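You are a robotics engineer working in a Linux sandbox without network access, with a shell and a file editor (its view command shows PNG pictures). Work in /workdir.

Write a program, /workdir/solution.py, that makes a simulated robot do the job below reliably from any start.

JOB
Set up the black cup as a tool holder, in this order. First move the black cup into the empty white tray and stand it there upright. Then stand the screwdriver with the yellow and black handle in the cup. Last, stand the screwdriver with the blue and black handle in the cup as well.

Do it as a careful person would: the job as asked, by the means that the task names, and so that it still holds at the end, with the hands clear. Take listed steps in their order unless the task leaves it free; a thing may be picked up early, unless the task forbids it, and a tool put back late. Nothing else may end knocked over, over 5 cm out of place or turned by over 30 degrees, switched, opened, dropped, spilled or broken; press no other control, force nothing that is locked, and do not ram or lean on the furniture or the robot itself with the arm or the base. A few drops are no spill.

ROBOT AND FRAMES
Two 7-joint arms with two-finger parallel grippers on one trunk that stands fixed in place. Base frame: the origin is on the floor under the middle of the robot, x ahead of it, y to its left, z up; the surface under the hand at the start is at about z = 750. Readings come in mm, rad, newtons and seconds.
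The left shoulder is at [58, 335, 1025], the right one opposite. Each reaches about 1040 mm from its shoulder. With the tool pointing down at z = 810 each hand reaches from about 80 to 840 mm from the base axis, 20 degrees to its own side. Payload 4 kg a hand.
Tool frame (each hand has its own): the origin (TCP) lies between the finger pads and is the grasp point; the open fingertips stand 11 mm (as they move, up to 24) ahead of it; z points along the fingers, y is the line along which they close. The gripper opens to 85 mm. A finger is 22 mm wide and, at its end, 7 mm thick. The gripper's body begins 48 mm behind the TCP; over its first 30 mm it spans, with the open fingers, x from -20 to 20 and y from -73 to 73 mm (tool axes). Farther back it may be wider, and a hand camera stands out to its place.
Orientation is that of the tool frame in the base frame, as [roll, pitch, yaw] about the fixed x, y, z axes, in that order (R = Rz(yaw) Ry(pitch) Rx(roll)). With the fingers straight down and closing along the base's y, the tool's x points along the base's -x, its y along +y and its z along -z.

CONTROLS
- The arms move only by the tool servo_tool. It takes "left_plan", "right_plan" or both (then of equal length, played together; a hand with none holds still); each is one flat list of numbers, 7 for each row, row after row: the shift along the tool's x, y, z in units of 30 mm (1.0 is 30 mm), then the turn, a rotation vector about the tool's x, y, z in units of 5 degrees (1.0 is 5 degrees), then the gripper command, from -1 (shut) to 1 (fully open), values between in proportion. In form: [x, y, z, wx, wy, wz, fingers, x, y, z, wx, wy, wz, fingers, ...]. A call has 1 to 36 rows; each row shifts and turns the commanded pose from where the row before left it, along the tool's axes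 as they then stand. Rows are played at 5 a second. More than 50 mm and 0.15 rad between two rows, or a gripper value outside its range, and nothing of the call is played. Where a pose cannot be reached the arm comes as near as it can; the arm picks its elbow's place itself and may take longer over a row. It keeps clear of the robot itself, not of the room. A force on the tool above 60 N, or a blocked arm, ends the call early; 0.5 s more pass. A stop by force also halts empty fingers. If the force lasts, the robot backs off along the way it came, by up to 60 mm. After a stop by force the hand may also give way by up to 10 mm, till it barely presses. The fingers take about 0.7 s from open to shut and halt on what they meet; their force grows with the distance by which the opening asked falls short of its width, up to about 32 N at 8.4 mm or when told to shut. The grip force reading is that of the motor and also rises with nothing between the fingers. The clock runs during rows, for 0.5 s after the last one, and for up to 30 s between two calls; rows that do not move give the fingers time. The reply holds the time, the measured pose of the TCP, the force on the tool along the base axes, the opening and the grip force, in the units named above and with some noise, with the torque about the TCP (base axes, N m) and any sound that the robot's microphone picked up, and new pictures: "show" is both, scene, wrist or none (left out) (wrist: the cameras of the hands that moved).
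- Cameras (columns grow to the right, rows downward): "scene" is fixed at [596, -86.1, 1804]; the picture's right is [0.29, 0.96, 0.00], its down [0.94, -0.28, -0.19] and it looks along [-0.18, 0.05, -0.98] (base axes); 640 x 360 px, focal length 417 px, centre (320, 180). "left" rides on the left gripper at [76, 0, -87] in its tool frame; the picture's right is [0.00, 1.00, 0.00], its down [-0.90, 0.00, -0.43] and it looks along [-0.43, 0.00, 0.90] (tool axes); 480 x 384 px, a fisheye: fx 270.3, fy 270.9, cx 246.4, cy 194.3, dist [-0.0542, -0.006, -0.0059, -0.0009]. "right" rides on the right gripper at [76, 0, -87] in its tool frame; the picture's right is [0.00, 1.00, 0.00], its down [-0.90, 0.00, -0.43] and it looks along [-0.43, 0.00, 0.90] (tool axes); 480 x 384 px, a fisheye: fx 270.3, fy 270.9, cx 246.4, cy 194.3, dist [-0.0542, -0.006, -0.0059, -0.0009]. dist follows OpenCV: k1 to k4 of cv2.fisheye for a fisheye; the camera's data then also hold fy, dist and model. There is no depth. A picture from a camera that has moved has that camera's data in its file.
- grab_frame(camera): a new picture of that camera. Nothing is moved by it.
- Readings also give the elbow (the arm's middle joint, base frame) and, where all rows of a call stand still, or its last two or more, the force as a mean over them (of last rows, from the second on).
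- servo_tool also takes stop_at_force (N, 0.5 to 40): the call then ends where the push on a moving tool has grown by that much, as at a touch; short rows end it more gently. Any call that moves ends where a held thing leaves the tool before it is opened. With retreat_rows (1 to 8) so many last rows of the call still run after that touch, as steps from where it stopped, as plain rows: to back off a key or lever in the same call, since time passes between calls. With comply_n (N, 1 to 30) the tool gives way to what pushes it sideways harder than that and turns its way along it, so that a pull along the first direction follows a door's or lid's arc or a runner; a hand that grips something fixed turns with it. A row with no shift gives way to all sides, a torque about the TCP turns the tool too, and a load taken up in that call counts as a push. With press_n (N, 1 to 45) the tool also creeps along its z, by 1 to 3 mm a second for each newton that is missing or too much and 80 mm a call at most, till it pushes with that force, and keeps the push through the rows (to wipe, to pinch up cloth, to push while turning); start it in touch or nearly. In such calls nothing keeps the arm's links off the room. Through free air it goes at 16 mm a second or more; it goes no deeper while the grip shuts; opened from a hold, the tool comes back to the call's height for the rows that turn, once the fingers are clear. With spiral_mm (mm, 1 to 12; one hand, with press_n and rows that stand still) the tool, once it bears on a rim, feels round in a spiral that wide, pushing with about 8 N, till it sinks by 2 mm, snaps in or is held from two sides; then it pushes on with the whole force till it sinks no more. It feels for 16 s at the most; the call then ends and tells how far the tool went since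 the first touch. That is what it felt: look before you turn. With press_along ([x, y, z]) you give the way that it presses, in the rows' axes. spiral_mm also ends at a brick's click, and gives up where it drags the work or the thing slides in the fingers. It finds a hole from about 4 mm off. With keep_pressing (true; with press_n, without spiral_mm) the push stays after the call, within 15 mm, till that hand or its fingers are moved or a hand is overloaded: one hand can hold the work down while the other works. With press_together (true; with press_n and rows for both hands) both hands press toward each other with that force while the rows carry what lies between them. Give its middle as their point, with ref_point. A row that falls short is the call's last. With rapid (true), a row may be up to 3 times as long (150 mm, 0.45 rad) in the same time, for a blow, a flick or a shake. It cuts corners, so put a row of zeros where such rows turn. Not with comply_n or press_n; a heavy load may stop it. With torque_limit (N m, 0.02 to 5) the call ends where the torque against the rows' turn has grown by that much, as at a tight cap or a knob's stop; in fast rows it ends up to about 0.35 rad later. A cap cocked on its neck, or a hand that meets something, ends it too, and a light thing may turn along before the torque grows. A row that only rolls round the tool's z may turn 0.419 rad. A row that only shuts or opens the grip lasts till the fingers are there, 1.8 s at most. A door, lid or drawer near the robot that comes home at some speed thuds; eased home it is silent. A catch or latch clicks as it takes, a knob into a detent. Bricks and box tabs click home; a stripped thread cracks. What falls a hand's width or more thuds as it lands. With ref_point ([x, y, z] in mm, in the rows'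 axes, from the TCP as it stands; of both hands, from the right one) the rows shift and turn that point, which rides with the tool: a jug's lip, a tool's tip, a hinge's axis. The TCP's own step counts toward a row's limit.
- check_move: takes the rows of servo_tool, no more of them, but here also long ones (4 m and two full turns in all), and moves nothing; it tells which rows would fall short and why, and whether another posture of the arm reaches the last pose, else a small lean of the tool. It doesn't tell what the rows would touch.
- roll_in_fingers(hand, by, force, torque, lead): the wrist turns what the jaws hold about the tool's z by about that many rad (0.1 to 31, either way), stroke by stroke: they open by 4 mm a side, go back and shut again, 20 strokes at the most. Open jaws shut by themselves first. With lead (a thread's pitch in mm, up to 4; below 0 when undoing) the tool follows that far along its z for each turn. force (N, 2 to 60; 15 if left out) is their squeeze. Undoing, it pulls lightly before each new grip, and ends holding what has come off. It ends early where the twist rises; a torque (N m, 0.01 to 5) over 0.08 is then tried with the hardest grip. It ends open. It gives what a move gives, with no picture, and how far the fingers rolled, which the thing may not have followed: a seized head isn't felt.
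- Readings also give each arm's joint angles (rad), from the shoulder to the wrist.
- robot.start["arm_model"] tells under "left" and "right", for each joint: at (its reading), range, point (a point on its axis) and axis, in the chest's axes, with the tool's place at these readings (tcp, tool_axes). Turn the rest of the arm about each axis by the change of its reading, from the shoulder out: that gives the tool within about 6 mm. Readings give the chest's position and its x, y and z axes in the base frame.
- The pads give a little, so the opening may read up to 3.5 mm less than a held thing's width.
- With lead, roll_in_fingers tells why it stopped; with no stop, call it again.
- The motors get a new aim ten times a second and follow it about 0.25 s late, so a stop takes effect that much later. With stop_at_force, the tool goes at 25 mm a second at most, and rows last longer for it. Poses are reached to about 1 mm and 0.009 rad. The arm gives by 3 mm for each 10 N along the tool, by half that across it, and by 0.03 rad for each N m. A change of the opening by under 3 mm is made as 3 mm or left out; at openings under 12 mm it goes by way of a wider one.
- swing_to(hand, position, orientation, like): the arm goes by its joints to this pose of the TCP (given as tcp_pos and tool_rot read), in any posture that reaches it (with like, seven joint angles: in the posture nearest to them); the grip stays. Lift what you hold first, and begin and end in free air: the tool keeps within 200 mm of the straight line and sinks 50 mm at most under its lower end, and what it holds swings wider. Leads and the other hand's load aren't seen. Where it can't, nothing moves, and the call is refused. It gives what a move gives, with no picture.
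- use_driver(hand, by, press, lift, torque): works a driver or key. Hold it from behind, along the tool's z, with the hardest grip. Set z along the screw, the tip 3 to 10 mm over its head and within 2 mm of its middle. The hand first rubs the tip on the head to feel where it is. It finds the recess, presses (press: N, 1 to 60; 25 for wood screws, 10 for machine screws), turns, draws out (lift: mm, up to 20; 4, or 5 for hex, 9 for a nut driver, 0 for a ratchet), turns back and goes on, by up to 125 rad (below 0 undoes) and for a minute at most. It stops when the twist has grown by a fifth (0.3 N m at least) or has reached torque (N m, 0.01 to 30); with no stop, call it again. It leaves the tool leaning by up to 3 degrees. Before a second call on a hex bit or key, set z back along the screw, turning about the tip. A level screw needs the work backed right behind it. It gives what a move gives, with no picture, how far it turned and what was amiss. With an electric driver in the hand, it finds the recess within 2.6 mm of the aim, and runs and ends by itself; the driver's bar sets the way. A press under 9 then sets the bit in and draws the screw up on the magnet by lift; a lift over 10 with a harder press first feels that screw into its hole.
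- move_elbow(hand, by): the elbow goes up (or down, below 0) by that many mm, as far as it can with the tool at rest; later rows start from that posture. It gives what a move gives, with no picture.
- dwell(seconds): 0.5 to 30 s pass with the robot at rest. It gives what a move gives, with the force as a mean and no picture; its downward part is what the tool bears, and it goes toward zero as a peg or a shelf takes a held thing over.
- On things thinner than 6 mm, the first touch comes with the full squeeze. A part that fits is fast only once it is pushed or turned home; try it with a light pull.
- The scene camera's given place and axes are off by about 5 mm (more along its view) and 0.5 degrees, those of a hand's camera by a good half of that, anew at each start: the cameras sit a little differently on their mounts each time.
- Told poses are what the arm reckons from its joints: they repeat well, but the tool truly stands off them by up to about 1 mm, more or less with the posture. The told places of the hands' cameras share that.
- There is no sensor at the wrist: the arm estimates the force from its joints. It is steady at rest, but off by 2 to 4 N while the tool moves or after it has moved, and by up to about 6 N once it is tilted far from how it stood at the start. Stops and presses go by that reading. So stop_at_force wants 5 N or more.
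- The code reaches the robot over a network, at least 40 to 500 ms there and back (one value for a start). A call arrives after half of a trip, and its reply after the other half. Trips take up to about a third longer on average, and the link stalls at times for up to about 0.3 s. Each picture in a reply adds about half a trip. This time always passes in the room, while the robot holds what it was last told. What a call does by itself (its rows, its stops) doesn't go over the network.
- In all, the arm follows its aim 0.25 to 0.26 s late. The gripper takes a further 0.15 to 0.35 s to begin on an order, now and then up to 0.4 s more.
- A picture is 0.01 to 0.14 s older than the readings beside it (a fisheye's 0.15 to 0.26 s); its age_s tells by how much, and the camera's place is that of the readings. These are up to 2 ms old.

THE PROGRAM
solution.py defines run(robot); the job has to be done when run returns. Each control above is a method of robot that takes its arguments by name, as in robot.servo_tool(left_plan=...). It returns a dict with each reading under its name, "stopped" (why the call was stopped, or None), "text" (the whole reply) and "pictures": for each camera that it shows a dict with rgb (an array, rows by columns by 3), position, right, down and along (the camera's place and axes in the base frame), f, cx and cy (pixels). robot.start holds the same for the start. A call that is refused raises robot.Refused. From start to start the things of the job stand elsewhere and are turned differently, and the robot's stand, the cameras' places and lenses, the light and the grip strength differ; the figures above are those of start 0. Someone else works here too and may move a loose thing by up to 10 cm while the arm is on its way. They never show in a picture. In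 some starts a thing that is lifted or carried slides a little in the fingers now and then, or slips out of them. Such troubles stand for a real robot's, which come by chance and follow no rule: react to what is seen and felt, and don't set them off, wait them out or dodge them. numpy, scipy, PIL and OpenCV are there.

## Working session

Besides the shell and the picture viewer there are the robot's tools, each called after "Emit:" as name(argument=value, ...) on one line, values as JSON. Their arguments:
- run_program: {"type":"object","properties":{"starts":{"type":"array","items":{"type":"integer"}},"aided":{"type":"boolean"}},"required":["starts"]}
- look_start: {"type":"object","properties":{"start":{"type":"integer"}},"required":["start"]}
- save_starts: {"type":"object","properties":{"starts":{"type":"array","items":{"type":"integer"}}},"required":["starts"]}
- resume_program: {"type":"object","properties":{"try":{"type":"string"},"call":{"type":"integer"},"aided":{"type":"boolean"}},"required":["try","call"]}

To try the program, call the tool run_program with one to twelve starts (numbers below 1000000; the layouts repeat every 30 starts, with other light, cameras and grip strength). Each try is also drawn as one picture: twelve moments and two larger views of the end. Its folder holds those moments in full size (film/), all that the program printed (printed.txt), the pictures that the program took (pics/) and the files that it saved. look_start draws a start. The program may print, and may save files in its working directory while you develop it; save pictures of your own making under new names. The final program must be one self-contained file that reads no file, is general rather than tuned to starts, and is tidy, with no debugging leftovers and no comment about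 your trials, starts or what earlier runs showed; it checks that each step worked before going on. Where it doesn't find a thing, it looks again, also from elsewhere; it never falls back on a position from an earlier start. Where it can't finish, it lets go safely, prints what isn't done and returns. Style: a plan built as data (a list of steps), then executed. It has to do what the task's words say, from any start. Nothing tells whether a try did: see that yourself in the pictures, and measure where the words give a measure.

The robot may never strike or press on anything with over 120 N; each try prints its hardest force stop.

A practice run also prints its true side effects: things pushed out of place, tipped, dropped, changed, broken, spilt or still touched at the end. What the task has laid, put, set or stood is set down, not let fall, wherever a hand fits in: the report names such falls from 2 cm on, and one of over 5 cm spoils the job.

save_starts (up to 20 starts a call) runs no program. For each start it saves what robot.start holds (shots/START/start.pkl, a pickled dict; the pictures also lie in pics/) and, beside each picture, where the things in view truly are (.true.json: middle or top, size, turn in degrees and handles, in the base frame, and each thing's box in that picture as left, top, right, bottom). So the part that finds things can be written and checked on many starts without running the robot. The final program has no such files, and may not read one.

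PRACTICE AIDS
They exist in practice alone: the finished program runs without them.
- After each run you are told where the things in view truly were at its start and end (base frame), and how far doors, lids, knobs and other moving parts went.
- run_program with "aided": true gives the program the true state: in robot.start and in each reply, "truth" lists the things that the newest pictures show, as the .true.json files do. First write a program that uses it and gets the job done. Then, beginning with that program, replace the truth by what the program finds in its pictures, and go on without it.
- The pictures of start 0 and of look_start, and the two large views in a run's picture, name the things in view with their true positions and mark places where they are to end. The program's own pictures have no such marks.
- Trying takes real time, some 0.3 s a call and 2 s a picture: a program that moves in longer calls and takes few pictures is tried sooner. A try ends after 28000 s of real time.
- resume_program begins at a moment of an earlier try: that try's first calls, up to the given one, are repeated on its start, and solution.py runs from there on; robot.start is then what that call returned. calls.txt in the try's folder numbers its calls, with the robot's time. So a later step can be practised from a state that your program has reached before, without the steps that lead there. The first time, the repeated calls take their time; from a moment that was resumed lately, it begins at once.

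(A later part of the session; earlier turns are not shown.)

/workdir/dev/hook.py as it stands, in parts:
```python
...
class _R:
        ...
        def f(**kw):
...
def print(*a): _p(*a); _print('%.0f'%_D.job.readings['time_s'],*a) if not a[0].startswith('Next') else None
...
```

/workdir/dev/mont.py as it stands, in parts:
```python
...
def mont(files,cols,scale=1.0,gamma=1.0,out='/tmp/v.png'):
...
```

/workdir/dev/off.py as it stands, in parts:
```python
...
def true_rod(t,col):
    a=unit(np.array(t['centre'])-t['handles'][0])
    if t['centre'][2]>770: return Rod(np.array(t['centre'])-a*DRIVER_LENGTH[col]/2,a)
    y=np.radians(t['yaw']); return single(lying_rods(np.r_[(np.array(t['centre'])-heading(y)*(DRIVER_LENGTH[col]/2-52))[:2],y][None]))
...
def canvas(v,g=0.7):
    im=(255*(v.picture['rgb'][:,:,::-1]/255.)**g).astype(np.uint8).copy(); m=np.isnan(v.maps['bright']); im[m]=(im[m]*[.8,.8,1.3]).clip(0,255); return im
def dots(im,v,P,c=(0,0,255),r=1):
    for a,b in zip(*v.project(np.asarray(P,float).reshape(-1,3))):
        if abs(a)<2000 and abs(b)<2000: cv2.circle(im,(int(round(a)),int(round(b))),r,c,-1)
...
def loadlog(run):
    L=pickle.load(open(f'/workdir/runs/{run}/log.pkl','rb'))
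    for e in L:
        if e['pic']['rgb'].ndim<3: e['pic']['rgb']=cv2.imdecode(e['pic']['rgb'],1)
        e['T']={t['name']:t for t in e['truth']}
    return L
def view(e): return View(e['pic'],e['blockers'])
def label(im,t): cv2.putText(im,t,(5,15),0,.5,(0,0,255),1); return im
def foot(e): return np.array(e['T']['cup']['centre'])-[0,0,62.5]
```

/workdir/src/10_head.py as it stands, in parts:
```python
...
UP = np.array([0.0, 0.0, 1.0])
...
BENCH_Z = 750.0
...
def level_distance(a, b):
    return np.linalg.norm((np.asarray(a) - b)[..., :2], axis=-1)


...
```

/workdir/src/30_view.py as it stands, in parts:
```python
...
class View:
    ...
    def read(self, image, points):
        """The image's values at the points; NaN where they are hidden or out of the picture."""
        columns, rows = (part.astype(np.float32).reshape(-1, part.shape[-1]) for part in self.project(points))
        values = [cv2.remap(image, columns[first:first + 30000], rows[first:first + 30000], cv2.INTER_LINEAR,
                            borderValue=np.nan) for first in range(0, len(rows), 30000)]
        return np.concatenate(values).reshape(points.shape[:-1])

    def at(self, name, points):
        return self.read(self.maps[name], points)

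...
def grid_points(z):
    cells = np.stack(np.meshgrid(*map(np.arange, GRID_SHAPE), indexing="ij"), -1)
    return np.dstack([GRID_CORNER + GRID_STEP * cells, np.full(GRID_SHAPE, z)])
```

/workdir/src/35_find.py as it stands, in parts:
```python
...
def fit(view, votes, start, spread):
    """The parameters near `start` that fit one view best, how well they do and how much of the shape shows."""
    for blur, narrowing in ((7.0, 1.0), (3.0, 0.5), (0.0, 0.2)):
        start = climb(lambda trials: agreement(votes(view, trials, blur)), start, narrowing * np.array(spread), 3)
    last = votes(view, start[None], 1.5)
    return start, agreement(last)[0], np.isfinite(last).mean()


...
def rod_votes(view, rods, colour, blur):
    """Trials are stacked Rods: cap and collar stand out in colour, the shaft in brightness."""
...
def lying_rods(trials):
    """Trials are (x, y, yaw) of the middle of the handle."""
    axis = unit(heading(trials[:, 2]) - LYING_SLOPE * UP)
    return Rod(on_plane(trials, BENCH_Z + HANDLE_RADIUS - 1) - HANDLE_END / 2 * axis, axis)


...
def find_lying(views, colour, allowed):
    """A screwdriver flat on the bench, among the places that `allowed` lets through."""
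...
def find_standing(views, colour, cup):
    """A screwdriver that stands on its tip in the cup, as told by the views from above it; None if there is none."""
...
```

Emit:
run_program(starts=[8,9], aided=true)

```text
start 8: the program ran to its end; ended at 357 s after 131 calls; force stops 0; side effects: none; picture: runs/010_start8/film.png
truly, at the start (base frame, mm): cup middle [918.0, -22.0, 813.0], turned -82.0 degrees; parts tray middle [503.0, 15.0, 765.0], turned 20.0 degrees; cross screwdriver middle [549.0, 267.0, 765.0], turned -116.0 degrees; flat screwdriver middle [571.0, -266.0, 765.0], turned -133.0 degrees
truly, at the end (base frame, mm): cup middle [504.0, 13.0, 817.0], turned -49.0 degrees; parts tray middle [503.0, 15.0, 765.0], turned 20.0 degrees; cross screwdriver middle [463.0, 2.0, 858.0], turned 20.0 degrees; flat screwdriver middle [537.0, 39.0, 864.0], turned -126.0 degrees
truly, parts that move: tester hood turns from 0 (shut) to 92 (open) degrees: -0 at the start, -0 to -0 on the way, -0 at the end; test button slides from 0 (shut) to 3 (open) mm: -0 at the start, -0 to -0 on the way, -0 at the end; sliding clamp rail slides from 0 (shut) to 14 (open) mm: -0 at the start, -0 to -0 on the way, -0 at the end; tool drawer slides from 0 (shut) to 380 (open) mm: 0 at the start, 0 to 0 on the way, 0 at the end; inspect button slides from 0 (shut) to 3 (open) mm: -0 at the start, -0 to -0 on the way, -0 at the end; read code button slides from 0 (shut) to 3 (open) mm: -0 at the start, -0 to -0 on the way, -0 at the end; calibrate button slides from 0 (shut) to 3 (open) mm: -0 at the start, -0 to -0 on the way, -0 at the end; blue bar lamp switch turns from -35 (shut) to 35 (open) degrees: 35 at the start, 35 to 35 on the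 way, 35 at the end
154 Trouble: the yellow screwdriver is not where it was.
357 The job is done.

start 9: the program ran to its end; ended at 316 s after 134 calls; force stops 0; side effects: none; picture: runs/010_start9/film.png
truly, at the start (base frame, mm): cup middle [938.0, -23.0, 813.0], turned -88.0 degrees; parts tray middle [514.0, -70.0, 765.0], turned 72.0 degrees; cross screwdriver middle [435.0, 299.0, 765.0], turned 66.0 degrees; flat screwdriver middle [476.0, -486.0, 765.0], turned -98.0 degrees; tester hood middle [723.0, -265.0, 837.0], turned to -0.0 degrees (shut 0.0, open 92.0); test button middle [705.0, -410.0, 794.0], slid to -0.0 (shut 0.0, open 3.0)
truly, at the end (base frame, mm): cup middle [518.0, -77.0, 817.0], turned -117.0 degrees; parts tray middle [514.0, -70.0, 765.0], turned 72.0 degrees; cross screwdriver middle [507.0, -37.0, 859.0], turned -77.0 degrees; flat screwdriver middle [559.0, -87.0, 864.0], turned 163.0 degrees
truly, parts that move: tester hood turns from 0 (shut) to 92 (open) degrees: -0 at the start, -0 to -0 on the way, -0 at the end; test button slides from 0 (shut) to 3 (open) mm: -0 at the start, -0 to -0 on the way, -0 at the end; inspect button slides from 0 (shut) to 3 (open) mm: -0 at the start, -0 to -0 on the way, -0 at the end; sliding clamp rail slides from 0 (shut) to 14 (open) mm: -0 at the start, -0 to -0 on the way, -0 at the end; read code button slides from 0 (shut) to 3 (open) mm: -0 at the start, -0 to -0 on the way, -0 at the end; tool drawer slides from 0 (shut) to 380 (open) mm: 0 at the start, 0 to 0 on the way, 0 at the end; blue bar lamp switch turns from -35 (shut) to 35 (open) degrees: 35 at the start, 35 to 35 on the way, 35 at the end; stock cupboard door turns from 0 (shut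) to 110 (open) degrees: 0 at the start, 0 to 0 on the way, 0 at the end
66 Trouble: the cup is not where it was.
316 The job is done.
```

```bash
cd /workdir && cat > dev/brief.py <<'EOF'
import sys,re
# print the lines round each trouble, the truth moves, and the choices
for run in sys.argv[1:]:
    L=open(f'/workdir/runs/{run}/log.txt').read().split('\n'); keep=set()
    for i,l in enumerate(L):
        if 'Trouble' in l or 'Traceback' in l: keep|=set(range(max(4,i-3),i+1))
        if i>3 and ('TRUTH' in l or 'choose' in l): keep.add(i)
        if 'REFUSED' in l: L[i]=l[:60]; keep.add(i)
    print('==',run); [print(re.sub(' +',' ',L[i])[:170]) for i in sorted(keep)]
EOF
python3 dev/brief.py 010_start8 010_start9
```

```text
== 010_start8
 49.0 choose_cup_grasp right [270. 42.] c1.6 [pic 3, 2.2s]
 76.9 TRUTH cup [914.0, -27.0, 813.0] yaw -78.0 tilt 0
 94.0 TRUTH cup [503.0, 12.0, 817.0] yaw -49.0 tilt 0
 128.6 choose_handle_grasp left b30 w1 s42 c1.6 [pic 15, 1.7s]
 147.0 TRUTH cross screwdriver [644.0, 271.0, 765.0] yaw -110.0 tilt 0
 153.8 find_lying yellow [740.9 213.8 766.8] v0.49 err [ 62.1 -153.1 1.8] 167° [pic 16, 0.2s]
 153.8 Trouble: the yellow screwdriver is not where it was.
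 189.3 choose_handle_grasp left b0 w1 s42 c4.0 [pic 20, 1.5s]
 248.8 TRUTH cross screwdriver [463.0, 1.0, 859.0] yaw 22.0 tilt 82
 280.5 choose_handle_grasp right b0 w1 s58 c7.3 [pic 34, 1.5s]
 326.3 TRUTH flat screwdriver [537.0, 39.0, 864.0] yaw -126.0 tilt 81
== 010_start9
 45.1 choose_cup_grasp right [270. 42.] c1.7 [pic 3, 2.2s]
 64.9 TRUTH cup [952.0, 36.0, 813.0] yaw -86.0 tilt 0
 66.3 TRUTH cup [953.0, 43.0, 813.0] yaw -86.0 tilt 0
 66.3 find_cup [949.9 23.6 750. ] err [ -3.1 -19.4] v0.72 [pic 5, 0.1s]
 66.3 Trouble: the cup is not where it was.
 66.3 TRUTH cup [958.0, 61.0, 813.0] yaw -86.0 tilt 0
 90.2 choose_cup_grasp left [90. 48.] c2.0 [pic 9, 1.9s]
 110.8 TRUTH cup [953.0, 58.0, 813.0] yaw -91.0 tilt 1
 126.8 TRUTH cup [516.0, -75.0, 817.0] yaw -119.0 tilt 0
 156.9 choose_handle_grasp right b45 w1 s42 c0.8 [pic 21, 1.6s]
 205.9 TRUTH cross screwdriver [505.0, -36.0, 859.0] yaw -76.0 tilt 74
 232.8 choose_handle_grasp right b38 w1 s42 c1.5 [pic 35, 1.6s]
 281.5 TRUTH flat screwdriver [559.0, -87.0, 864.0] yaw 163.0 tilt 75
```

Emit:
run_program(starts=[10,11,12,13,14,16,17,18], aided=true)

```text
start 10: the program ran to its end; ended at 380 s after 166 calls; force stops 0; side effects: none; picture: runs/011_start10/film.png
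truly, at the start (base frame, mm): cup middle [991.0, 29.0, 813.0], turned 57.0 degrees; parts tray middle [600.0, 2.0, 765.0], turned -90.0 degrees; cross screwdriver middle [474.0, 311.0, 765.0], turned -93.0 degrees; flat screwdriver middle [626.0, -184.0, 765.0], turned -138.0 degrees
truly, at the end (base frame, mm): cup middle [598.0, 5.0, 817.0], turned 16.0 degrees; parts tray middle [600.0, 2.0, 765.0], turned -90.0 degrees; cross screwdriver middle [634.0, -13.0, 859.0], turned 151.0 degrees; flat screwdriver middle [617.0, -164.0, 760.0], turned -133.0 degrees
truly, parts that move: tester hood turns from 0 (shut) to 92 (open) degrees: -0 at the start, -0 to -0 on the way, -0 at the end; inspect button slides from 0 (shut) to 3 (open) mm: -0 at the start, -0 to -0 on the way, -0 at the end; read code button slides from 0 (shut) to 3 (open) mm: -0 at the start, -0 to -0 on the way, -0 at the end; calibrate button slides from 0 (shut) to 3 (open) mm: -0 at the start, -0 to -0 on the way, -0 at the end; tool drawer slides from 0 (shut) to 380 (open) mm: 0 at the start, 0 to 0 on the way, 0 at the end; blue bar lamp switch turns from -35 (shut) to 35 (open) degrees: 35 at the start, 35 to 35 on the way, 35 at the end; stock cupboard door turns from 0 (shut) to 110 (open) degrees: 0 at the start, 0 to 0 on the way, 0 at the end; test button slides from 0 (shut) to 3 (open) mm: -0 at the start, -0 to -0 on the way, -0 at the end
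195 Trouble: the blue screwdriver is not where it was.
230 Trouble: the blue screwdriver is not where it was.
268 Trouble: the blue screwdriver is not where it was.
304 Trouble: the blue screwdriver is not where it was.
350 Trouble: the right hand did not arrive (stopped in row 7 (right hand): the held thing left the tool; the commanded pose is now the measured one).
380 The job is done.

start 11: the program ran to its end; ended at 428 s after 167 calls; force stops 0; side effects: none; picture: runs/011_start11/film.png
truly, at the start (base frame, mm): cup middle [904.0, -15.0, 813.0], turned 18.0 degrees; parts tray middle [598.0, -43.0, 765.0], turned -75.0 degrees; cross screwdriver middle [547.0, 262.0, 765.0], turned 103.0 degrees; flat screwdriver middle [521.0, -297.0, 765.0], turned 100.0 degrees; tester hood middle [723.0, -315.0, 837.0], turned to -0.0 degrees (shut 0.0, open 92.0); test button middle [705.0, -460.0, 794.0], slid to -0.0 (shut 0.0, open 3.0)
truly, at the end (base frame, mm): cup middle [604.0, -49.0, 817.0], turned 36.0 degrees; parts tray middle [598.0, -43.0, 765.0], turned -75.0 degrees; cross screwdriver middle [639.0, -72.0, 859.0], turned 148.0 degrees; flat screwdriver middle [576.0, -11.0, 859.0], turned -43.0 degrees
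truly, parts that move: tester hood turns from 0 (shut) to 92 (open) degrees: -0 at the start, -0 to -0 on the way, -0 at the end; test button slides from 0 (shut) to 3 (open) mm: -0 at the start, -0 to -0 on the way, -0 at the end; inspect button slides from 0 (shut) to 3 (open) mm: -0 at the start, -0 to -0 on the way, -0 at the end; read code button slides from 0 (shut) to 3 (open) mm: -0 at the start, -0 to -0 on the way, -0 at the end; calibrate button slides from 0 (shut) to 3 (open) mm: -0 at the start, -0 to -0 on the way, -0 at the end; tool drawer slides from 0 (shut) to 380 (open) mm: 0 at the start, 0 to 0 on the way, 0 at the end; blue bar lamp switch turns from -35 (shut) to 35 (open) degrees: 35 at the start, 35 to 35 on the way, 35 at the end; ring light dial turns from -100 (shut) to 100 (open) degrees: 100 at the start, 100 to 100 on the way, 100 at the end
225 Trouble: the right arm has no clear way.
310 Trouble: the right arm was stopped (stopped (right hand): the held thing left the tool; the commanded pose is now the measured one).
428 The job is done.

start 12: the program ran to its end; ended at 329 s after 137 calls; force stops 0; side effects: none; picture: runs/011_start12/film.png
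truly, at the start (base frame, mm): cup middle [824.0, -16.0, 813.0], turned -126.0 degrees; parts tray middle [527.0, -94.0, 765.0], turned 107.0 degrees; cross screwdriver middle [473.0, 273.0, 765.0], turned -136.0 degrees; flat screwdriver middle [610.0, -373.0, 765.0], turned 83.0 degrees; tester hood middle [723.0, -215.0, 837.0], turned to -0.0 degrees (shut 0.0, open 92.0)
truly, at the end (base frame, mm): cup middle [526.0, -96.0, 817.0], turned -141.0 degrees; parts tray middle [527.0, -94.0, 765.0], turned 107.0 degrees; cross screwdriver middle [541.0, -58.0, 859.0], turned -109.0 degrees; flat screwdriver middle [610.0, -373.0, 765.0], turned 83.0 degrees
truly, parts that move: tester hood turns from 0 (shut) to 92 (open) degrees: -0 at the start, -0 to -0 on the way, -0 at the end; inspect button slides from 0 (shut) to 3 (open) mm: -0 at the start, -0 to -0 on the way, -0 at the end; read code button slides from 0 (shut) to 3 (open) mm: -0 at the start, -0 to -0 on the way, -0 at the end; calibrate button slides from 0 (shut) to 3 (open) mm: -0 at the start, -0 to -0 on the way, -0 at the end; blue bar lamp switch turns from -35 (shut) to 35 (open) degrees: 35 at the start, 35 to 35 on the way, 35 at the end; test button slides from 0 (shut) to 3 (open) mm: -0 at the start, -0 to -0 on the way, -0 at the end; tool drawer slides from 0 (shut) to 380 (open) mm: 0 at the start, 0 to 0 on the way, 0 at the end; stock cupboard door turns from 0 (shut) to 110 (open) degrees: 0 at the start, 0 to 0 on the way, 0 at the end
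193 Trouble: the yellow screwdriver did not reach the cup's floor.
329 The job is done.

start 13: the program ran to its end; ended at 264 s after 116 calls; force stops 0; side effects: none; picture: runs/011_start13/film.png
truly, at the start (base frame, mm): cup middle [906.0, -81.0, 813.0], turned 173.0 degrees; parts tray middle [481.0, -143.0, 765.0], turned -163.0 degrees; cross screwdriver middle [582.0, 266.0, 765.0], turned 93.0 degrees; flat screwdriver middle [483.0, -504.0, 765.0], turned 45.0 degrees; tester hood middle [723.0, -265.0, 837.0], turned to -0.0 degrees (shut 0.0, open 92.0); test button middle [705.0, -410.0, 794.0], slid to -0.0 (shut 0.0, open 3.0)
truly, at the end (base frame, mm): cup middle [483.0, -145.0, 817.0], turned -152.0 degrees; parts tray middle [481.0, -143.0, 765.0], turned -163.0 degrees; cross screwdriver middle [513.0, -174.0, 859.0], turned 134.0 degrees; flat screwdriver middle [457.0, -114.0, 863.0], turned -51.0 degrees
truly, parts that move: tester hood turns from 0 (shut) to 92 (open) degrees: -0 at the start, -0 to -0 on the way, -0 at the end; test button slides from 0 (shut) to 3 (open) mm: -0 at the start, -0 to -0 on the way, -0 at the end; inspect button slides from 0 (shut) to 3 (open) mm: -0 at the start, -0 to -0 on the way, -0 at the end; back belt switch turns from -50 (shut) to 50 (open) degrees: 0 at the start, 0 to 0 on the way, 0 at the end; belt speed dial turns from -90 (shut) to 90 (open) degrees: 0 at the start, 0 to 0 on the way, 0 at the end; tool drawer slides from 0 (shut) to 380 (open) mm: 0 at the start, 0 to 0 on the way, 0 at the end; read code button slides from 0 (shut) to 3 (open) mm: -0 at the start, -0 to -0 on the way, -0 at the end; calibrate button slides from 0 (shut) to 3 (open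) mm: -0 at the start, -0 to -0 on the way, -0 at the end
264 The job is done.

start 14: the program ran to its end; ended at 316 s after 136 calls; force stops 0; side effects: none; picture: runs/011_start14/film.png
truly, at the start (base frame, mm): cup middle [948.0, -84.0, 813.0], turned 11.0 degrees; parts tray middle [526.0, -151.0, 765.0], turned -129.0 degrees; cross screwdriver middle [560.0, 123.0, 765.0], turned 28.0 degrees; flat screwdriver middle [567.0, -467.0, 765.0], turned -40.0 degrees
truly, at the end (base frame, mm): cup middle [522.0, -153.0, 817.0], turned 10.0 degrees; parts tray middle [526.0, -151.0, 765.0], turned -129.0 degrees; cross screwdriver middle [520.0, -112.0, 859.0], turned -91.0 degrees; flat screwdriver middle [563.0, -164.0, 864.0], turned 167.0 degrees
truly, parts that move: tester hood turns from 0 (shut) to 92 (open) degrees: -0 at the start, -0 to -0 on the way, -0 at the end; inspect button slides from 0 (shut) to 3 (open) mm: -0 at the start, -0 to -0 on the way, -0 at the end; test button slides from 0 (shut) to 3 (open) mm: -0 at the start, -0 to -0 on the way, -0 at the end; tool drawer slides from 0 (shut) to 380 (open) mm: 0 at the start, 0 to 0 on the way, 0 at the end; read code button slides from 0 (shut) to 3 (open) mm: -0 at the start, -0 to -0 on the way, -0 at the end; calibrate button slides from 0 (shut) to 3 (open) mm: -0 at the start, -0 to -0 on the way, -0 at the end; blue bar lamp switch turns from -35 (shut) to 35 (open) degrees: 35 at the start, 35 to 35 on the way, 35 at the end
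134 Trouble: the yellow screwdriver is not where it was.
316 The job is done.

start 16: the program ran to its end; ended at 489 s after 180 calls; force stops 0; side effects: none; picture: runs/011_start16/film.png
truly, at the start (base frame, mm): cup middle [980.0, -74.0, 813.0], turned 135.0 degrees; parts tray middle [595.0, -50.0, 765.0], turned -90.0 degrees; cross screwdriver middle [602.0, 241.0, 765.0], turned 169.0 degrees; flat screwdriver middle [599.0, -471.0, 765.0], turned 68.0 degrees; tester hood middle [723.0, -315.0, 837.0], turned to -0.0 degrees (shut 0.0, open 92.0)
truly, at the end (base frame, mm): cup middle [595.0, -48.0, 817.0], turned 165.0 degrees; parts tray middle [595.0, -50.0, 765.0], turned -90.0 degrees; cross screwdriver middle [602.0, -56.0, 842.0], turned 152.0 degrees; flat screwdriver middle [622.0, -378.0, 757.0], turned 95.0 degrees
truly, parts that move: tester hood turns from 0 (shut) to 92 (open) degrees: -0 at the start, -0 to -0 on the way, -0 at the end; inspect button slides from 0 (shut) to 3 (open) mm: -0 at the start, -0 to -0 on the way, -0 at the end; read code button slides from 0 (shut) to 3 (open) mm: -0 at the start, -0 to -0 on the way, -0 at the end; calibrate button slides from 0 (shut) to 3 (open) mm: -0 at the start, -0 to -0 on the way, -0 at the end; test button slides from 0 (shut) to 3 (open) mm: -0 at the start, -0 to -0 on the way, -0 at the end; tool drawer slides from 0 (shut) to 380 (open) mm: 0 at the start, 0 to 0 on the way, 0 at the end; blue bar lamp switch turns from -35 (shut) to 35 (open) degrees: 35 at the start, 35 to 35 on the way, 35 at the end; sliding clamp rail slides from 0 (shut) to 14 (open) mm: -0 at the start, -0 to -0 on the way, -0 at the end
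244 Trouble: the right hand did not arrive (stopped in row 8 (right hand): the held thing left the tool; the commanded pose is now the measured one).
315 Trouble: the right arm has no clear way.
321 Trouble: the right arm was stopped (stopped (right hand): the held thing left the tool; the commanded pose is now the measured one).
361 Trouble: no hand can get at the blue screwdriver.
387 Trouble: no hand can get at the blue screwdriver.
412 Trouble: no hand can get at the blue screwdriver.
438 Trouble: no hand can get at the blue screwdriver.
463 Trouble: no hand can get at the blue screwdriver.
489 Not done: stand the blue and black screwdriver in the cup.

start 17: the program ran to its end; ended at 341 s after 148 calls; force stops 0; side effects: none; picture: runs/011_start17/film.png
truly, at the start (base frame, mm): cup middle [923.0, -167.0, 813.0], turned -65.0 degrees; parts tray middle [556.0, -64.0, 765.0], turned -120.0 degrees; cross screwdriver middle [541.0, 350.0, 765.0], turned -142.0 degrees; flat screwdriver middle [517.0, -402.0, 765.0], turned 141.0 degrees
truly, at the end (base frame, mm): cup middle [572.0, -70.0, 817.0], turned -50.0 degrees; parts tray middle [556.0, -64.0, 765.0], turned -120.0 degrees; cross screwdriver middle [571.0, -22.0, 856.0], turned -67.0 degrees; flat screwdriver middle [613.0, -78.0, 864.0], turned 168.0 degrees
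truly, parts that move: tester hood turns from 0 (shut) to 92 (open) degrees: -0 at the start, -0 to -0 on the way, -0 at the end; test button slides from 0 (shut) to 3 (open) mm: -0 at the start, -0 to -0 on the way, -0 at the end; tool drawer slides from 0 (shut) to 380 (open) mm: 0 at the start, 0 to 0 on the way, 0 at the end; inspect button slides from 0 (shut) to 3 (open) mm: -0 at the start, -0 to -0 on the way, -0 at the end; read code button slides from 0 (shut) to 3 (open) mm: -0 at the start, -0 to -0 on the way, -0 at the end; calibrate button slides from 0 (shut) to 3 (open) mm: -0 at the start, -0 to -0 on the way, -0 at the end; blue bar lamp switch turns from -35 (shut) to 35 (open) degrees: 35 at the start, 35 to 35 on the way, 35 at the end; ring light dial turns from -100 (shut) to 100 (open) degrees: 100 at the start, 100 to 100 on the way, 100 at the end
135 Trouble: the yellow screwdriver is not where it was.
340 The job is done.

start 18: the program ran to its end; ended at 459 s after 228 calls; force stops 0; side effects: none; picture: runs/011_start18/film.png
truly, at the start (base frame, mm): cup middle [843.0, 34.0, 813.0], turned -38.0 degrees; parts tray middle [643.0, 65.0, 765.0], turned -177.0 degrees; cross screwdriver middle [519.0, 385.0, 765.0], turned 54.0 degrees; flat screwdriver middle [515.0, -370.0, 765.0], turned 28.0 degrees
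truly, at the end (base frame, mm): cup middle [646.0, 67.0, 817.0], turned -62.0 degrees; parts tray middle [643.0, 65.0, 765.0], turned -177.0 degrees; cross screwdriver middle [658.0, 107.0, 859.0], turned -111.0 degrees; flat screwdriver middle [668.0, 36.0, 860.0], turned 141.0 degrees
truly, parts that move: inspect button slides from 0 (shut) to 3 (open) mm: -0 at the start, -0 to -0 on the way, -0 at the end; tester hood turns from 0 (shut) to 92 (open) degrees: -0 at the start, -0 to -0 on the way, -0 at the end; read code button slides from 0 (shut) to 3 (open) mm: -0 at the start, -0 to -0 on the way, -0 at the end; calibrate button slides from 0 (shut) to 3 (open) mm: -0 at the start, -0 to -0 on the way, -0 at the end; blue bar lamp switch turns from -35 (shut) to 35 (open) degrees: 35 at the start, 35 to 35 on the way, 35 at the end; test button slides from 0 (shut) to 3 (open) mm: -0 at the start, -0 to -0 on the way, -0 at the end; tool drawer slides from 0 (shut) to 380 (open) mm: 0 at the start, 0 to 0 on the way, 0 at the end
59 Trouble: the cup is not where it was.
104 Trouble: the right hand did not arrive (stopped in row 4 (right hand): the held thing left the tool; the commanded pose is now the measured one).
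284 Trouble: the right arm was stopped (stopped (right hand): the held thing left the tool; the commanded pose is now the measured one).
342 Trouble: the right hand did not arrive (stopped in row 6 (right hand): the held thing left the tool; the commanded pose is now the measured one).
459 The job is done.
```

```bash
cd /workdir && python3 dev/brief.py $(cd runs; ls -d 011_*)
```

```text
== 011_start10
 46.5 choose_cup_grasp left [90. 53.] c2.6 [pic 3, 3.1s]
 67.3 TRUTH cup [979.0, 33.0, 813.0] yaw 46.0 tilt 0
 81.6 TRUTH cup [598.0, 5.0, 817.0] yaw 16.0 tilt 0
 113.4 choose_handle_grasp left b28 w-1 s42 c1.3 [pic 15, 3.4s]
 153.8 TRUTH cross screwdriver [634.0, -13.0, 859.0] yaw 151.0 tilt 73
 183.2 Next: stand the blue and black screwdriver in the cup.
 183.2 choose_handle_grasp right b-12 w1 s58 c9.5 [pic 29, 0.8s]
 194.8 find_lying blue None [pic 30, 0.2s]
 194.8 Trouble: the blue screwdriver is not where it was.
 218.2 Next: stand the blue and black screwdriver in the cup.
 218.2 choose_handle_grasp right b-12 w1 s58 c9.5 [pic 34, 0.9s]
 230.1 find_lying blue None [pic 35, 0.5s]
 230.1 Trouble: the blue screwdriver is not where it was.
 254.2 Next: stand the blue and black screwdriver in the cup.
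 254.2 choose_handle_grasp right b-12 w1 s58 c10.1 [pic 39, 1.0s]
 268.1 find_lying blue None [pic 40, 0.4s]
 268.1 Trouble: the blue screwdriver is not where it was.
 291.9 Next: stand the blue and black screwdriver in the cup.
 291.9 choose_handle_grasp right b-12 w1 s58 c10.4 [pic 44, 0.9s]
 304.1 find_lying blue None [pic 45, 0.2s]
 304.1 Trouble: the blue screwdriver is not where it was.
 327.8 choose_handle_grasp right b-12 w-1 s58 c10.7 [pic 49, 0.8s]
 344.0 find_lying blue [ 709.1 -112.6 766.8] v0.71 err [ 3.6 -0.2 1.8] 2° [pic 51, 0.3s]
 344.0 #151 servo_tool right [ 663.2 -153.1 777.6] gap 55.9 F [0.8, -1.5, 2.2] 
 348.4 #153 servo_tool right [ 662.2 -153.1 860.9] gap 0.0 F [-1.3, -1.7, 0.5] stopped in row 7 (right hand): the held thing left the tool; the comma 
 350.1 Trouble: the right hand did not arrive (stopped in row 7 (right hand): the held thing left the tool; the commanded pose is now the measured one).
 350.1 TRUTH flat screwdriver [617.0, -164.0, 760.0] yaw -133.0 tilt 137
== 011_start11
 45.5 choose_cup_grasp right [270. 35.] c1.2 [pic 3, 6.9s]
 67.9 TRUTH cup [896.0, -18.0, 813.0] yaw 26.0 tilt 0
 81.8 TRUTH cup [602.0, -48.0, 817.0] yaw 36.0 tilt 0
 113.1 choose_handle_grasp left b15 w-1 s42 c2.7 [pic 15, 1.7s]
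 161.9 TRUTH cross screwdriver [639.0, -72.0, 859.0] yaw 148.0 tilt 75
 193.7 choose_handle_grasp right b45 w1 s42 c1.4 [pic 29, 1.8s]
 217.8 find_lying blue [ 539.3 -405.8 766.8] v0.80 err [-0.3 -3.4 1.8] 2° [pic 31, 0.2s]
 217.8 #87 servo_tool right [ 534.4 -376.4 776.5] gap 56.4 F [0.8, -1.8, -0.1] 
 224.8 find_held assumed (-28 0 -14 47°) seen (-31 0 -11 45°) v0.77 true (-26 1 -10 45°) [pic 32, 0.1s]
 224.8 Trouble: the right arm has no clear way.
 236.3 TRUTH flat screwdriver [527.0, -323.0, 765.0] yaw 91.0 tilt 0
 274.2 choose_handle_grasp right b38 w1 s42 c1.4 [pic 36, 3.9s]
 298.5 #114 servo_tool right [ 529.3 -399.3 778.9] gap 56.4 F [-0.8, -1.8, -0.4] 
 305.6 find_held assumed (-33 -0 -10 40°) seen (-34 0 -10 37°) v0.92 true (-33 -0 -6 37°) [pic 39, 0.1s]
 305.6 #118 swing_to right [ 556.1 -357.5 921.8] gap 0.0 F [0.9, 0.8, 1.7] stopped (right hand): the held thing left the tool; the commanded pose 
 310.0 Trouble: the right arm was stopped (stopped (right hand): the held thing left the tool; the commanded pose is now the measured one).
 310.0 TRUTH flat screwdriver [518.0, -303.0, 757.0] yaw 62.0 tilt 173
 345.8 choose_handle_grasp right b30 w1 s42 c1.8 [pic 43, 1.5s]
 400.7 TRUTH flat screwdriver [576.0, -11.0, 859.0] yaw -43.0 tilt 105
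== 011_start12
 47.7 choose_cup_grasp left [90. 25.] c0.7 [pic 3, 7.8s]
 88.2 TRUTH cup [526.0, -96.0, 817.0] yaw -141.0 tilt 0
 120.5 choose_handle_grasp left b28 w-1 s42 c2.1 [pic 15, 1.7s]
 179.2 find_held assumed (37 0 -5 150°) seen (38 0 -7 147°) v0.57 true (35 1 -2 152°) [pic 36, 0.0s]
 192.8 find_held assumed (37 0 -5 150°) seen (36 0 -1 145°) v0.68 true (32 3 -7 146°) [pic 37, 0.1s]
 192.8 find_cup [546.4 -92. 754. ] err [20.4 4. ] v0.74 [pic 40, 0.4s]
 192.8 Trouble: the yellow screwdriver did not reach the cup's floor.
 210.7 TRUTH cross screwdriver [534.0, 249.0, 765.0] yaw -91.0 tilt 0
 238.1 choose_handle_grasp left b45 w1 s42 c1.8 [pic 44, 1.7s]
 294.4 TRUTH cross screwdriver [541.0, -58.0, 859.0] yaw -109.0 tilt 76
== 011_start13
 42.1 choose_cup_grasp right [270. 35.] c1.2 [pic 3, 3.6s]
 64.2 TRUTH cup [901.0, -83.0, 813.0] yaw 178.0 tilt 0
 79.7 TRUTH cup [481.0, -143.0, 817.0] yaw -152.0 tilt 0
 108.6 choose_handle_grasp right b38 w1 s42 c1.1 [pic 15, 3.4s]
 156.9 TRUTH cross screwdriver [513.0, -174.0, 859.0] yaw 134.0 tilt 75
 187.6 choose_handle_grasp right b30 w1 s42 c1.6 [pic 29, 1.6s]
 239.5 TRUTH flat screwdriver [457.0, -114.0, 863.0] yaw -51.0 tilt 72
== 011_start14
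 42.9 choose_cup_grasp right [120. 42.] c1.7 [pic 3, 3.3s]
 83.7 TRUTH cup [522.0, -152.0, 817.0] yaw 10.0 tilt 0
 113.1 choose_handle_grasp right b45 w1 s42 c0.9 [pic 15, 3.3s]
 132.6 TRUTH cross screwdriver [583.0, 177.0, 765.0] yaw 28.0 tilt 0
 134.0 TRUTH cross screwdriver [586.0, 183.0, 765.0] yaw 28.0 tilt 0
 134.0 find_lying yellow [475.4 88.8 766.8] v0.73 err [-20.6 -46.3 1.8] 2° [pic 17, 0.3s]
 134.0 Trouble: the yellow screwdriver is not where it was.
 134.0 TRUTH cross screwdriver [598.0, 213.0, 765.0] yaw 29.0 tilt 0
 160.5 choose_handle_grasp right b38 w1 s42 c0.9 [pic 21, 1.7s]
 205.8 TRUTH cross screwdriver [521.0, -112.0, 859.0] yaw -91.0 tilt 73
 229.4 choose_handle_grasp left b45 w1 s42 c1.7 [pic 35, 4.6s]
 282.3 TRUTH flat screwdriver [563.0, -164.0, 864.0] yaw 167.0 tilt 75
== 011_start16
 48.2 choose_cup_grasp right [270. 48.] c2.1 [pic 3, 5.1s]
 72.3 TRUTH cup [976.0, -72.0, 813.0] yaw 140.0 tilt 1
 88.7 TRUTH cup [595.0, -48.0, 817.0] yaw 165.0 tilt 0
 124.6 choose_handle_grasp left b15 w-1 s42 c2.3 [pic 15, 2.4s]
 178.4 TRUTH cross screwdriver [602.0, -56.0, 842.0] yaw 152.0 tilt 52
 212.9 choose_handle_grasp right b45 w1 s42 c1.6 [pic 29, 1.6s]
 236.6 find_lying blue [ 554.7 -572.4 766.8] v0.68 err [-4.2 -2.2 1.8] 2° [pic 31, 0.2s]
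 236.6 #88 servo_tool right [ 567. -545.2 776.9] gap 56.4 F [0.7, -0.7, 1.8] 
 241.7 #90 servo_tool right [ 567. -545.3 877.4] gap 0.0 F [1.6, 0.3, -2.3] stopped in row 8 (right hand): the held thing left the tool; the comma 
 243.8 Trouble: the right hand did not arrive (stopped in row 8 (right hand): the held thing left the tool; the commanded pose is now the measured one).
 243.8 TRUTH flat screwdriver [569.0, -470.0, 763.0] yaw 58.0 tilt 79
 283.5 choose_handle_grasp right b38 w1 s42 c1.7 [pic 35, 3.8s]
 307.4 find_lying blue [ 507.8 -559.9 766.8] v0.64 err [-5.7 1.4 -1.6] 6° [pic 37, 0.2s]
 307.4 #111 servo_tool right [ 527.1 -534.1 778.1] gap 55.9 F [2.0, -0.6, 0.6] 
 315.0 find_held assumed (-32 0 -11 40°) seen (-31 0 -12 38°) v0.74 true (-29 3 -11 42°) [pic 38, 0.1s]
 315.0 Trouble: the right arm has no clear way.
 319.0 #116 swing_to right [ 544.7 -404.7 878.1] gap 0.0 F [4.3, 2.0, -1.8] stopped (right hand): the held thing left the tool; the commanded pose ['heard: thud']
 321.4 Trouble: the right arm was stopped (stopped (right hand): the held thing left the tool; the commanded pose is now the measured one).
 321.4 TRUTH flat screwdriver [622.0, -378.0, 757.0] yaw 95.0 tilt 173
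 361.1 find_standing blue None [pic 42, 0.0s]
 361.1 find_lying blue [ 635.4 -488.3 766.8] v0.87 err [ 4.1 -4.5 -3.2] 5° [pic 42, 2.9s]
 361.1 Next: stand the blue and black screwdriver in the cup.
 361.1 Trouble: no hand can get at the blue screwdriver.
 386.7 find_standing blue None [pic 46, 0.0s]
 386.7 find_lying blue [ 635. -488.4 766.8] v0.86 err [ 3.7 -4.6 -3.2] 5° [pic 46, 2.8s]
 386.7 Next: stand the blue and black screwdriver in the cup.
 386.7 Trouble: no hand can get at the blue screwdriver.
 411.9 find_standing blue None [pic 50, 0.0s]
 411.9 find_lying blue [ 634.9 -488.1 766.8] v0.88 err [ 3.6 -4.3 -3.2] 5° [pic 50, 2.9s]
 411.9 Next: stand the blue and black screwdriver in the cup.
 411.9 Trouble: no hand can get at the blue screwdriver.
 437.6 find_standing blue None [pic 54, 0.0s]
 437.6 find_lying blue [ 635. -487.9 766.8] v0.88 err [ 3.8 -4.1 -3.2] 5° [pic 54, 3.0s]
 437.6 Next: stand the blue and black screwdriver in the cup.
 437.6 Trouble: no hand can get at the blue screwdriver.
 463.0 find_standing blue None [pic 58, 0.0s]
 463.0 find_lying blue [ 636. -488.2 766.8] v0.87 err [ 4.8 -4.4 -3.2] 5° [pic 58, 3.2s]
 463.0 Next: stand the blue and black screwdriver in the cup.
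 463.0 Trouble: no hand can get at the blue screwdriver.
== 011_start17
 44.9 choose_cup_grasp right [270. 42.] c1.6 [pic 3, 4.8s]
 85.3 TRUTH cup [569.0, -67.0, 817.0] yaw -54.0 tilt 0
 116.6 choose_handle_grasp left b15 w-1 s42 c1.7 [pic 15, 3.5s]
 133.9 TRUTH cross screwdriver [596.0, 327.0, 764.0] yaw -144.0 tilt 81
 135.4 TRUTH cross screwdriver [623.0, 303.0, 767.0] yaw -136.0 tilt 20
 135.4 find_lying yellow [650.9 401.1 766.8] v0.65 err [-46. 27.8 -0.2] 6° [pic 17, 0.2s]
 135.4 Trouble: the yellow screwdriver is not where it was.
 135.4 TRUTH cross screwdriver [629.0, 309.0, 760.0] yaw -138.0 tilt 137
 160.6 choose_handle_grasp left b10 w1 s42 c3.1 [pic 21, 3.5s]
 215.2 TRUTH cross screwdriver [572.0, -19.0, 857.0] yaw -76.0 tilt 100
 248.0 choose_handle_grasp right b15 w-1 s42 c2.7 [pic 35, 3.7s]
 302.8 TRUTH cup [572.0, -70.0, 817.0] yaw -50.0 tilt 0
 308.8 TRUTH flat screwdriver [613.0, -78.0, 864.0] yaw 168.0 tilt 77
== 011_start18
 39.9 choose_cup_grasp left [90. 25.] c0.7 [pic 3, 8.0s]
 57.9 find_cup [845. 36.4 750. ] err [2. 2.4] v0.81 [pic 4, 0.2s]
 57.9 TRUTH cup [896.0, -1.0, 813.0] yaw -37.0 tilt 0
 59.1 find_cup [890.1 8.3 750. ] err [-7.9 10.3] v0.73 [pic 5, 0.1s]
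 59.1 Trouble: the cup is not where it was.
 59.1 TRUTH cup [913.0, -12.0, 813.0] yaw -37.0 tilt 0
 79.3 choose_cup_grasp right [270. 42.] c1.6 [pic 9, 1.8s]
 96.9 find_cup [912.4 -13.7 750. ] err [-0.6 -1.7] v0.81 [pic 11, 0.2s]
 96.9 #37 servo_tool right [905.7 -75.7 876.4] gap 44.4 F [4.3, -1.6, 2.8] 
 103.0 #40 servo_tool right [849.2 -55.3 935.7] gap 0.0 F [5.5, -0.9, 0.3] stopped in row 4 (right hand): the held thing left the tool; the comma 
 104.3 Trouble: the right hand did not arrive (stopped in row 4 (right hand): the held thing left the tool; the commanded pose is now the measured one).
 104.3 TRUTH cup [884.0, 35.0, 813.0] yaw -47.0 tilt 0
 128.3 choose_cup_grasp left [90. 35.] c1.2 [pic 15, 1.9s]
 162.1 TRUTH cup [646.0, 68.0, 817.0] yaw -62.0 tilt 0
 186.6 choose_handle_grasp right b38 w1 s42 c1.0 [pic 27, 3.7s]
 212.7 REFUSED swing_to it found no way there; nothing moved
 233.0 TRUTH cross screwdriver [658.0, 108.0, 859.0] yaw -110.0 tilt 76
 255.6 choose_handle_grasp right b30 w1 s42 c2.4 [pic 41, 1.7s]
 274.5 #131 servo_tool right [ 448.1 -404.7 779.1] gap 56.4 F [1.8, -2.1, 1.2] 
 281.1 find_held assumed (-36 -0 -6 32°) seen (-36 0 -3 25°) v0.74 true (-36 -2 -2 29°) [pic 44, 0.0s]
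 281.1 #135 swing_to right [ 542.2 -302.8 921.9] gap 0.0 F [1.2, 0.5, 0.2] stopped (right hand): the held thing left the tool; the commanded pose 
 284.3 Trouble: the right arm was stopped (stopped (right hand): the held thing left the tool; the commanded pose is now the measured one).
 284.3 TRUTH flat screwdriver [594.0, -269.0, 765.0] yaw 82.0 tilt 0
 313.1 choose_handle_grasp right b45 w1 s42 c1.7 [pic 48, 1.5s]
 335.4 find_lying blue [ 578.1 -376.4 766.8] v0.74 err [-1. -1.5 1.8] 2° [pic 50, 0.2s]
 335.4 #156 servo_tool right [ 581.7 -346.7 776.2] gap 56.4 F [-1.4, -2.6, 0.7] 
 340.0 #158 servo_tool right [ 581.8 -346.9 845.4] gap 0.0 F [-0.6, -3.6, -2.0] stopped in row 6 (right hand): the held thing left the tool; the comma 
 341.5 Trouble: the right hand did not arrive (stopped in row 6 (right hand): the held thing left the tool; the commanded pose is now the measured one).
 341.5 TRUTH flat screwdriver [587.0, -272.0, 765.0] yaw 82.0 tilt 0
 372.7 choose_handle_grasp right b28 w-1 s42 c1.8 [pic 54, 1.5s]
 434.9 TRUTH flat screwdriver [668.0, 36.0, 860.0] yaw 141.0 tilt 67
```

```bash
cd /workdir && for n in 10 12; do grep "find_standing" runs/011_start$n/log.txt | tail -4 | cut -c1-170; done; grep -h "find_standing.* v0" runs/01[01]_start*/log.txt | awk '{print $3, $(NF-9), $0}' | sed 's/.*find_standing//' | cut -c1-80 | sort | awk '{printf "%s; ", $0} END {print ""}' | sed 's/\[[ 0-9.-]*\] v/v/g; s/\[pic[^;]*;/;/g' | cut -c1-2500
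cat > /tmp/t9.py <<'EOF'
exec(open('/workdir/dev/off.py').read())
ims=[]
for run,I in (('011_start10',(-1,30,50)),('011_start12',(-1,)),('011_start16',(-1,-2))):
    L=loadlog(run)
    for i in I:
        e=L[i]; v=view(e); im=canvas(v)
        if i==-1:
            r=find_standing([v],'blue',foot(e))
            if r: dots(im,v,[r.butt+s*r.axis for s in (0,18,80,104,204)])
        ims.append(label(im,f'{run} {i} {e["cam"]}'))
mont(ims,3)
EOF
python3 /tmp/t9.py
```

```text
 327.8    find_standing yellow [660.7 -27.  956.8] v0.83 err [0.7 0.5 0.3] 5° [pic 49, 0.0s]
 327.8    find_standing blue None [pic 49, 0.0s]
 380.5    find_standing yellow [660.4 -25.4 957.5] v0.83 err [0.3 2.  1. ] 6° [pic 55, 0.0s]
 380.5    find_standing blue [654.9 -58.9 919.9] v0.67 err [-35.5  28.2 147.4] 90° [pic 55, 0.0s]
 238.1    find_standing yellow None [pic 44, 0.0s]
 238.1    find_standing blue [ 615.5 -118.9  938.7] v0.55 err [ 18.5 360.3 173.7] 87° [pic 44, 0.0s]
 329.3    find_standing yellow [550.5 -36.2 957.5] v0.83 err [ 1.5 -1.6 -0.5] 3° [pic 58, 0.0s]
 329.3    find_standing blue [ 612.2 -118.2  943.5] v0.51 err [ 15.3 361.  178.5] 86° [pic 58, 0.0s]
 blue v0.83 err [ 1.6  1.8 -4.6] 1° ;  blue v0.51 err [ 15.3 361.  178.5] 86° ;  blue v0.51 err [ 17.8 360.3 174.9] 87° ;  blue v0.55 err [ 18.5 360.3 173.7] 87° ;  blue v0.83 err [-2.   0.6 -6.7] 2° ;  blue v0.83 err [ -1.2   1.3 -10.7] 10° ;  blue v0.83 err [ 3.3 -5.2  0.2] 5° ;  blue v0.83 err [ 3.1 -3.2 -3.3] 1° ;  blue v0.83 err [ 2.7  0.5 -0.3] 3° ;  blue v0.67 err [-35.5  28.2 147.4] 90° ;  blue v0.83 err [ 1.5  1.8 -2.5] 4° ;  yellow v0.83 err [-2.1  1.1 -0.9] 3° ;  yellow v0.83 err [-0.7  2.4 -0.5] 4° ;  yellow v0.83 err [-1.3 -2.5 -6.4] 5° ;  yellow v0.83 err [ 1.  -1.4 -3.9] 1° ;  yellow v0.83 err [ 0.6  0.5 -8.9] 5° ;  yellow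 v0.83 err [  0.9   1.5 -11.9] 7° ;  yellow v0.83 err [-0.5 -0.7 -4.3] 1° ;  yellow v0.83 err [-0.6  1.5 -6.8] 2° ;  yellow v0.83 err [ 1.5 -1.6 -0.5] 3° ;  yellow v0.83 err [6.7 3.3 0.5] 3° ;  yellow v0.83 err [ 6.4 -0.1  0.1] 2° ;  yellow v0.83 err [-12.4   3.4  35.1] 28° ;  yellow v0.83 err [-11.7   2.6  34.1] 26° ;  yellow v0.83 err [-11.2   4.4  33.6] 25° ;  yellow v0.83 err [-9.5  3.3 31.7] 23° ;  yellow v0.83 err [-2.7  0.8  1.4] 7° ;  yellow v0.83 err [-2.3  1.6  1.4] 7° ;  yellow v0.83 err [0.5 1.1 9.8] 7° ;  yellow v0.83 err [-2.2 -1.7  1.4] 7° ;  yellow v0.83 err [0.3 2.  1. ] 6° ;  yellow v0.83 err [-1.  -0.2  0.4] 5° ;  yellow v0.83 err [ 3.  -2.1 -9.1] 2° ;  yellow v0.83 err [0.7 0.5 0.3] 5° ;  yellow v0.83 err [-0.6 -2.7 -0.5] 4° ;  yellow v0.83 err [-0.6 -3.2 -0.5] 4° ;  yellow v0.83 err [1.2 1.3 0.5] 6° ;  yellow v0.83 err [  4.1  -2.1 -10.1] 3° ;  yellow v0.83 err [ 4.1 -0.2 -7.6] 2° ;  yellow v0.83 err [ 5.8 -0.8 -7.6] 3° ;  yellow v0.83 err [ 2.2  4.2 -1.3] 2° ;  yellow v0.83 err [ 2.6  3.1 -1.8] 2° ;  yellow v0.83 err [ 3.5  6.8 -5.1] 3° ;  yellow v0.83 err [ 3.7  7.1 -4.2] 2° ; 
```

View /tmp/v.png

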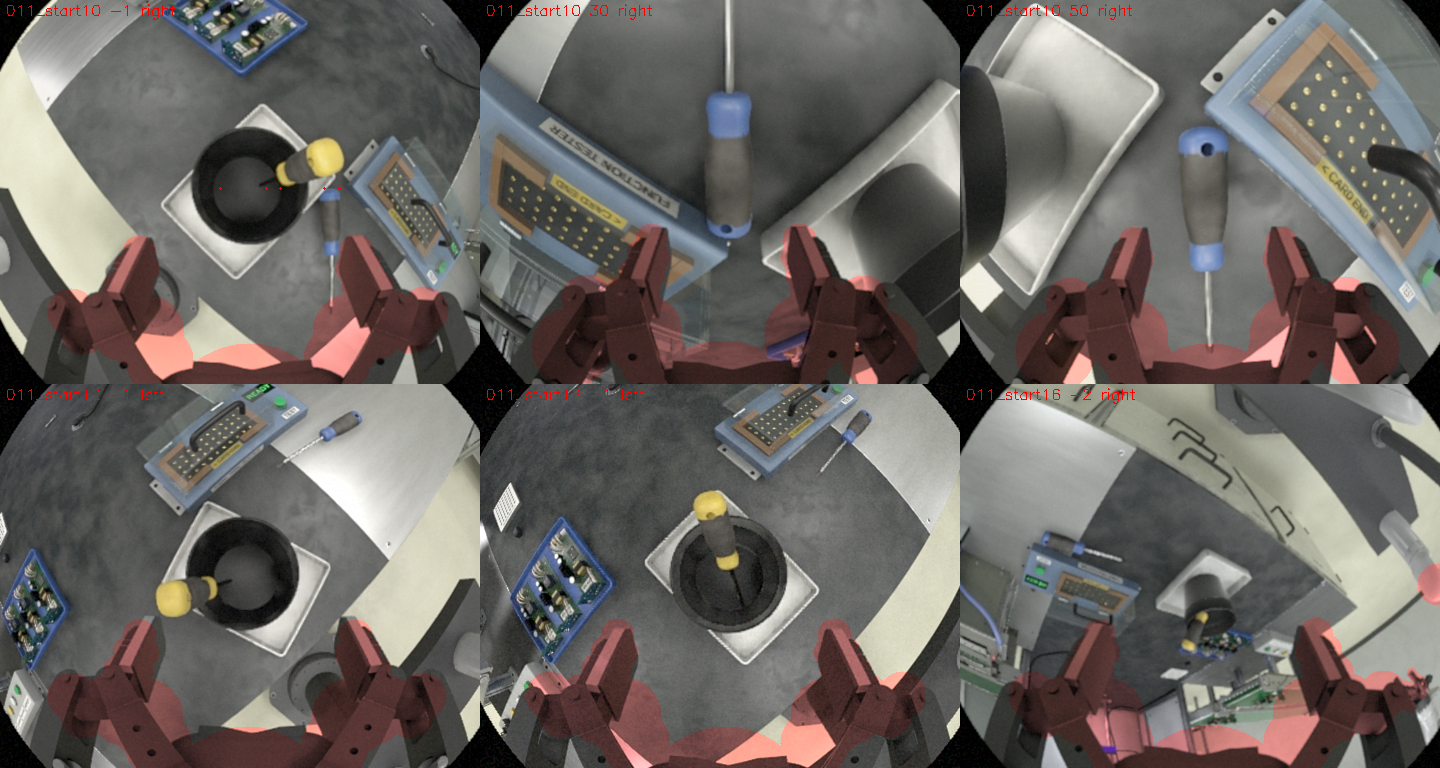

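```bash
cd /workdir && cat > /tmp/t12.py <<'EOF'
exec(open('/workdir/dev/off.py').read())
import os
L=loadlog('011_start10')
for i in (30,35,50):
    e=L[i]; v=view(e); r=true_rod(e['T']['flat screwdriver'],'blue'); st=np.r_[(r.butt+52*r.axis)[:2],np.arctan2(r.axis[1],r.axis[0])]
    vo=lambda v,t,b: rod_votes(v,lying_rods(t),'blue',b); f=fit(v,vo,st,(7,7,.1)); print(f[0]-st,f[1:],(10*vo(v,f[0][None],1.5)).round())
    print(v.at('blue',np.array([r.butt+s*r.axis+14*UP for s in (5,10,15,30,50,70,85,95)])[None])*100, find_lying([v],'blue',lambda p: level_distance(p,r.butt)<220))
    pts=grid_points(BENCH_Z+20); tint=np.clip(np.nan_to_num(v.at('blue',pts))/.2,0,1.5); blob=cv2.GaussianBlur(tint,(0,0),1.5)-cv2.GaussianBlur(tint,(0,0),5)
    c=(blob==ndimage.maximum_filter(blob,5))&(blob>.15); print([(p[:2]-r.butt[:2]).round() for p in pts[c] if level_distance(p,r.butt+50*r.axis)<70], r.axis)
EOF
python3 /tmp/t12.py
```

```text
[ 0.8 -2.3 -0.1] (np.float64(0.6512901669456845), np.float64(0.9130434782608695)) [[ 4.  6. -1. -6. -1.  1. 10. 10.  1. 10. 10. 10. 10. 10. 10.  8.  7. 10. 10. 10.  7. nan nan]]
[[38.  45.9 20.4 -6.5 -6.8 -7.3 38.4 40.5]] None
[array([-71., -64.]), array([5., 0.]), array([ 21., -28.])] [-0.7 -0.7 -0. ]
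[ 4.6 -8.9 -0.3] (np.float64(0.5222800572713217), np.float64(0.9130434782608695)) [[-1. -1. 10. 10. -1.  1.  0.  1. 10. 10. 10. 10. 10. 10.  2. 10.  3. 10.  4.  2.  0. nan nan]]
[[39.4 45.4 24.8 -6.8 -6.4 -7.7 39.2 40.4]] None
[array([-71., -60.]), array([5., 0.]), array([ 21., -28.])] [-0.7 -0.7 -0. ]
[ 2.6  2.  -0. ] (np.float64(0.8943373638650646), np.float64(1.0)) [[10. 10. 10. 10. 10. 10. 10. 10. 10. 10. 10. 10. 10. 10. 10. 10. -2. -2. 10. 10. 10. 10. 10.]]
[[39.2 34.9 16.3 -6.7 -6.3 -6.7 29.9 35.7]] Rod(butt=array([ 708.5, -110.8,  766.8]), axis=array([-0.8, -0.7, -0. ]))
[array([-67., -64.]), array([-3., -4.]), array([ 21., -60.]), array([ 25., -32.])] [-0.7 -0.7 -0. ]
```

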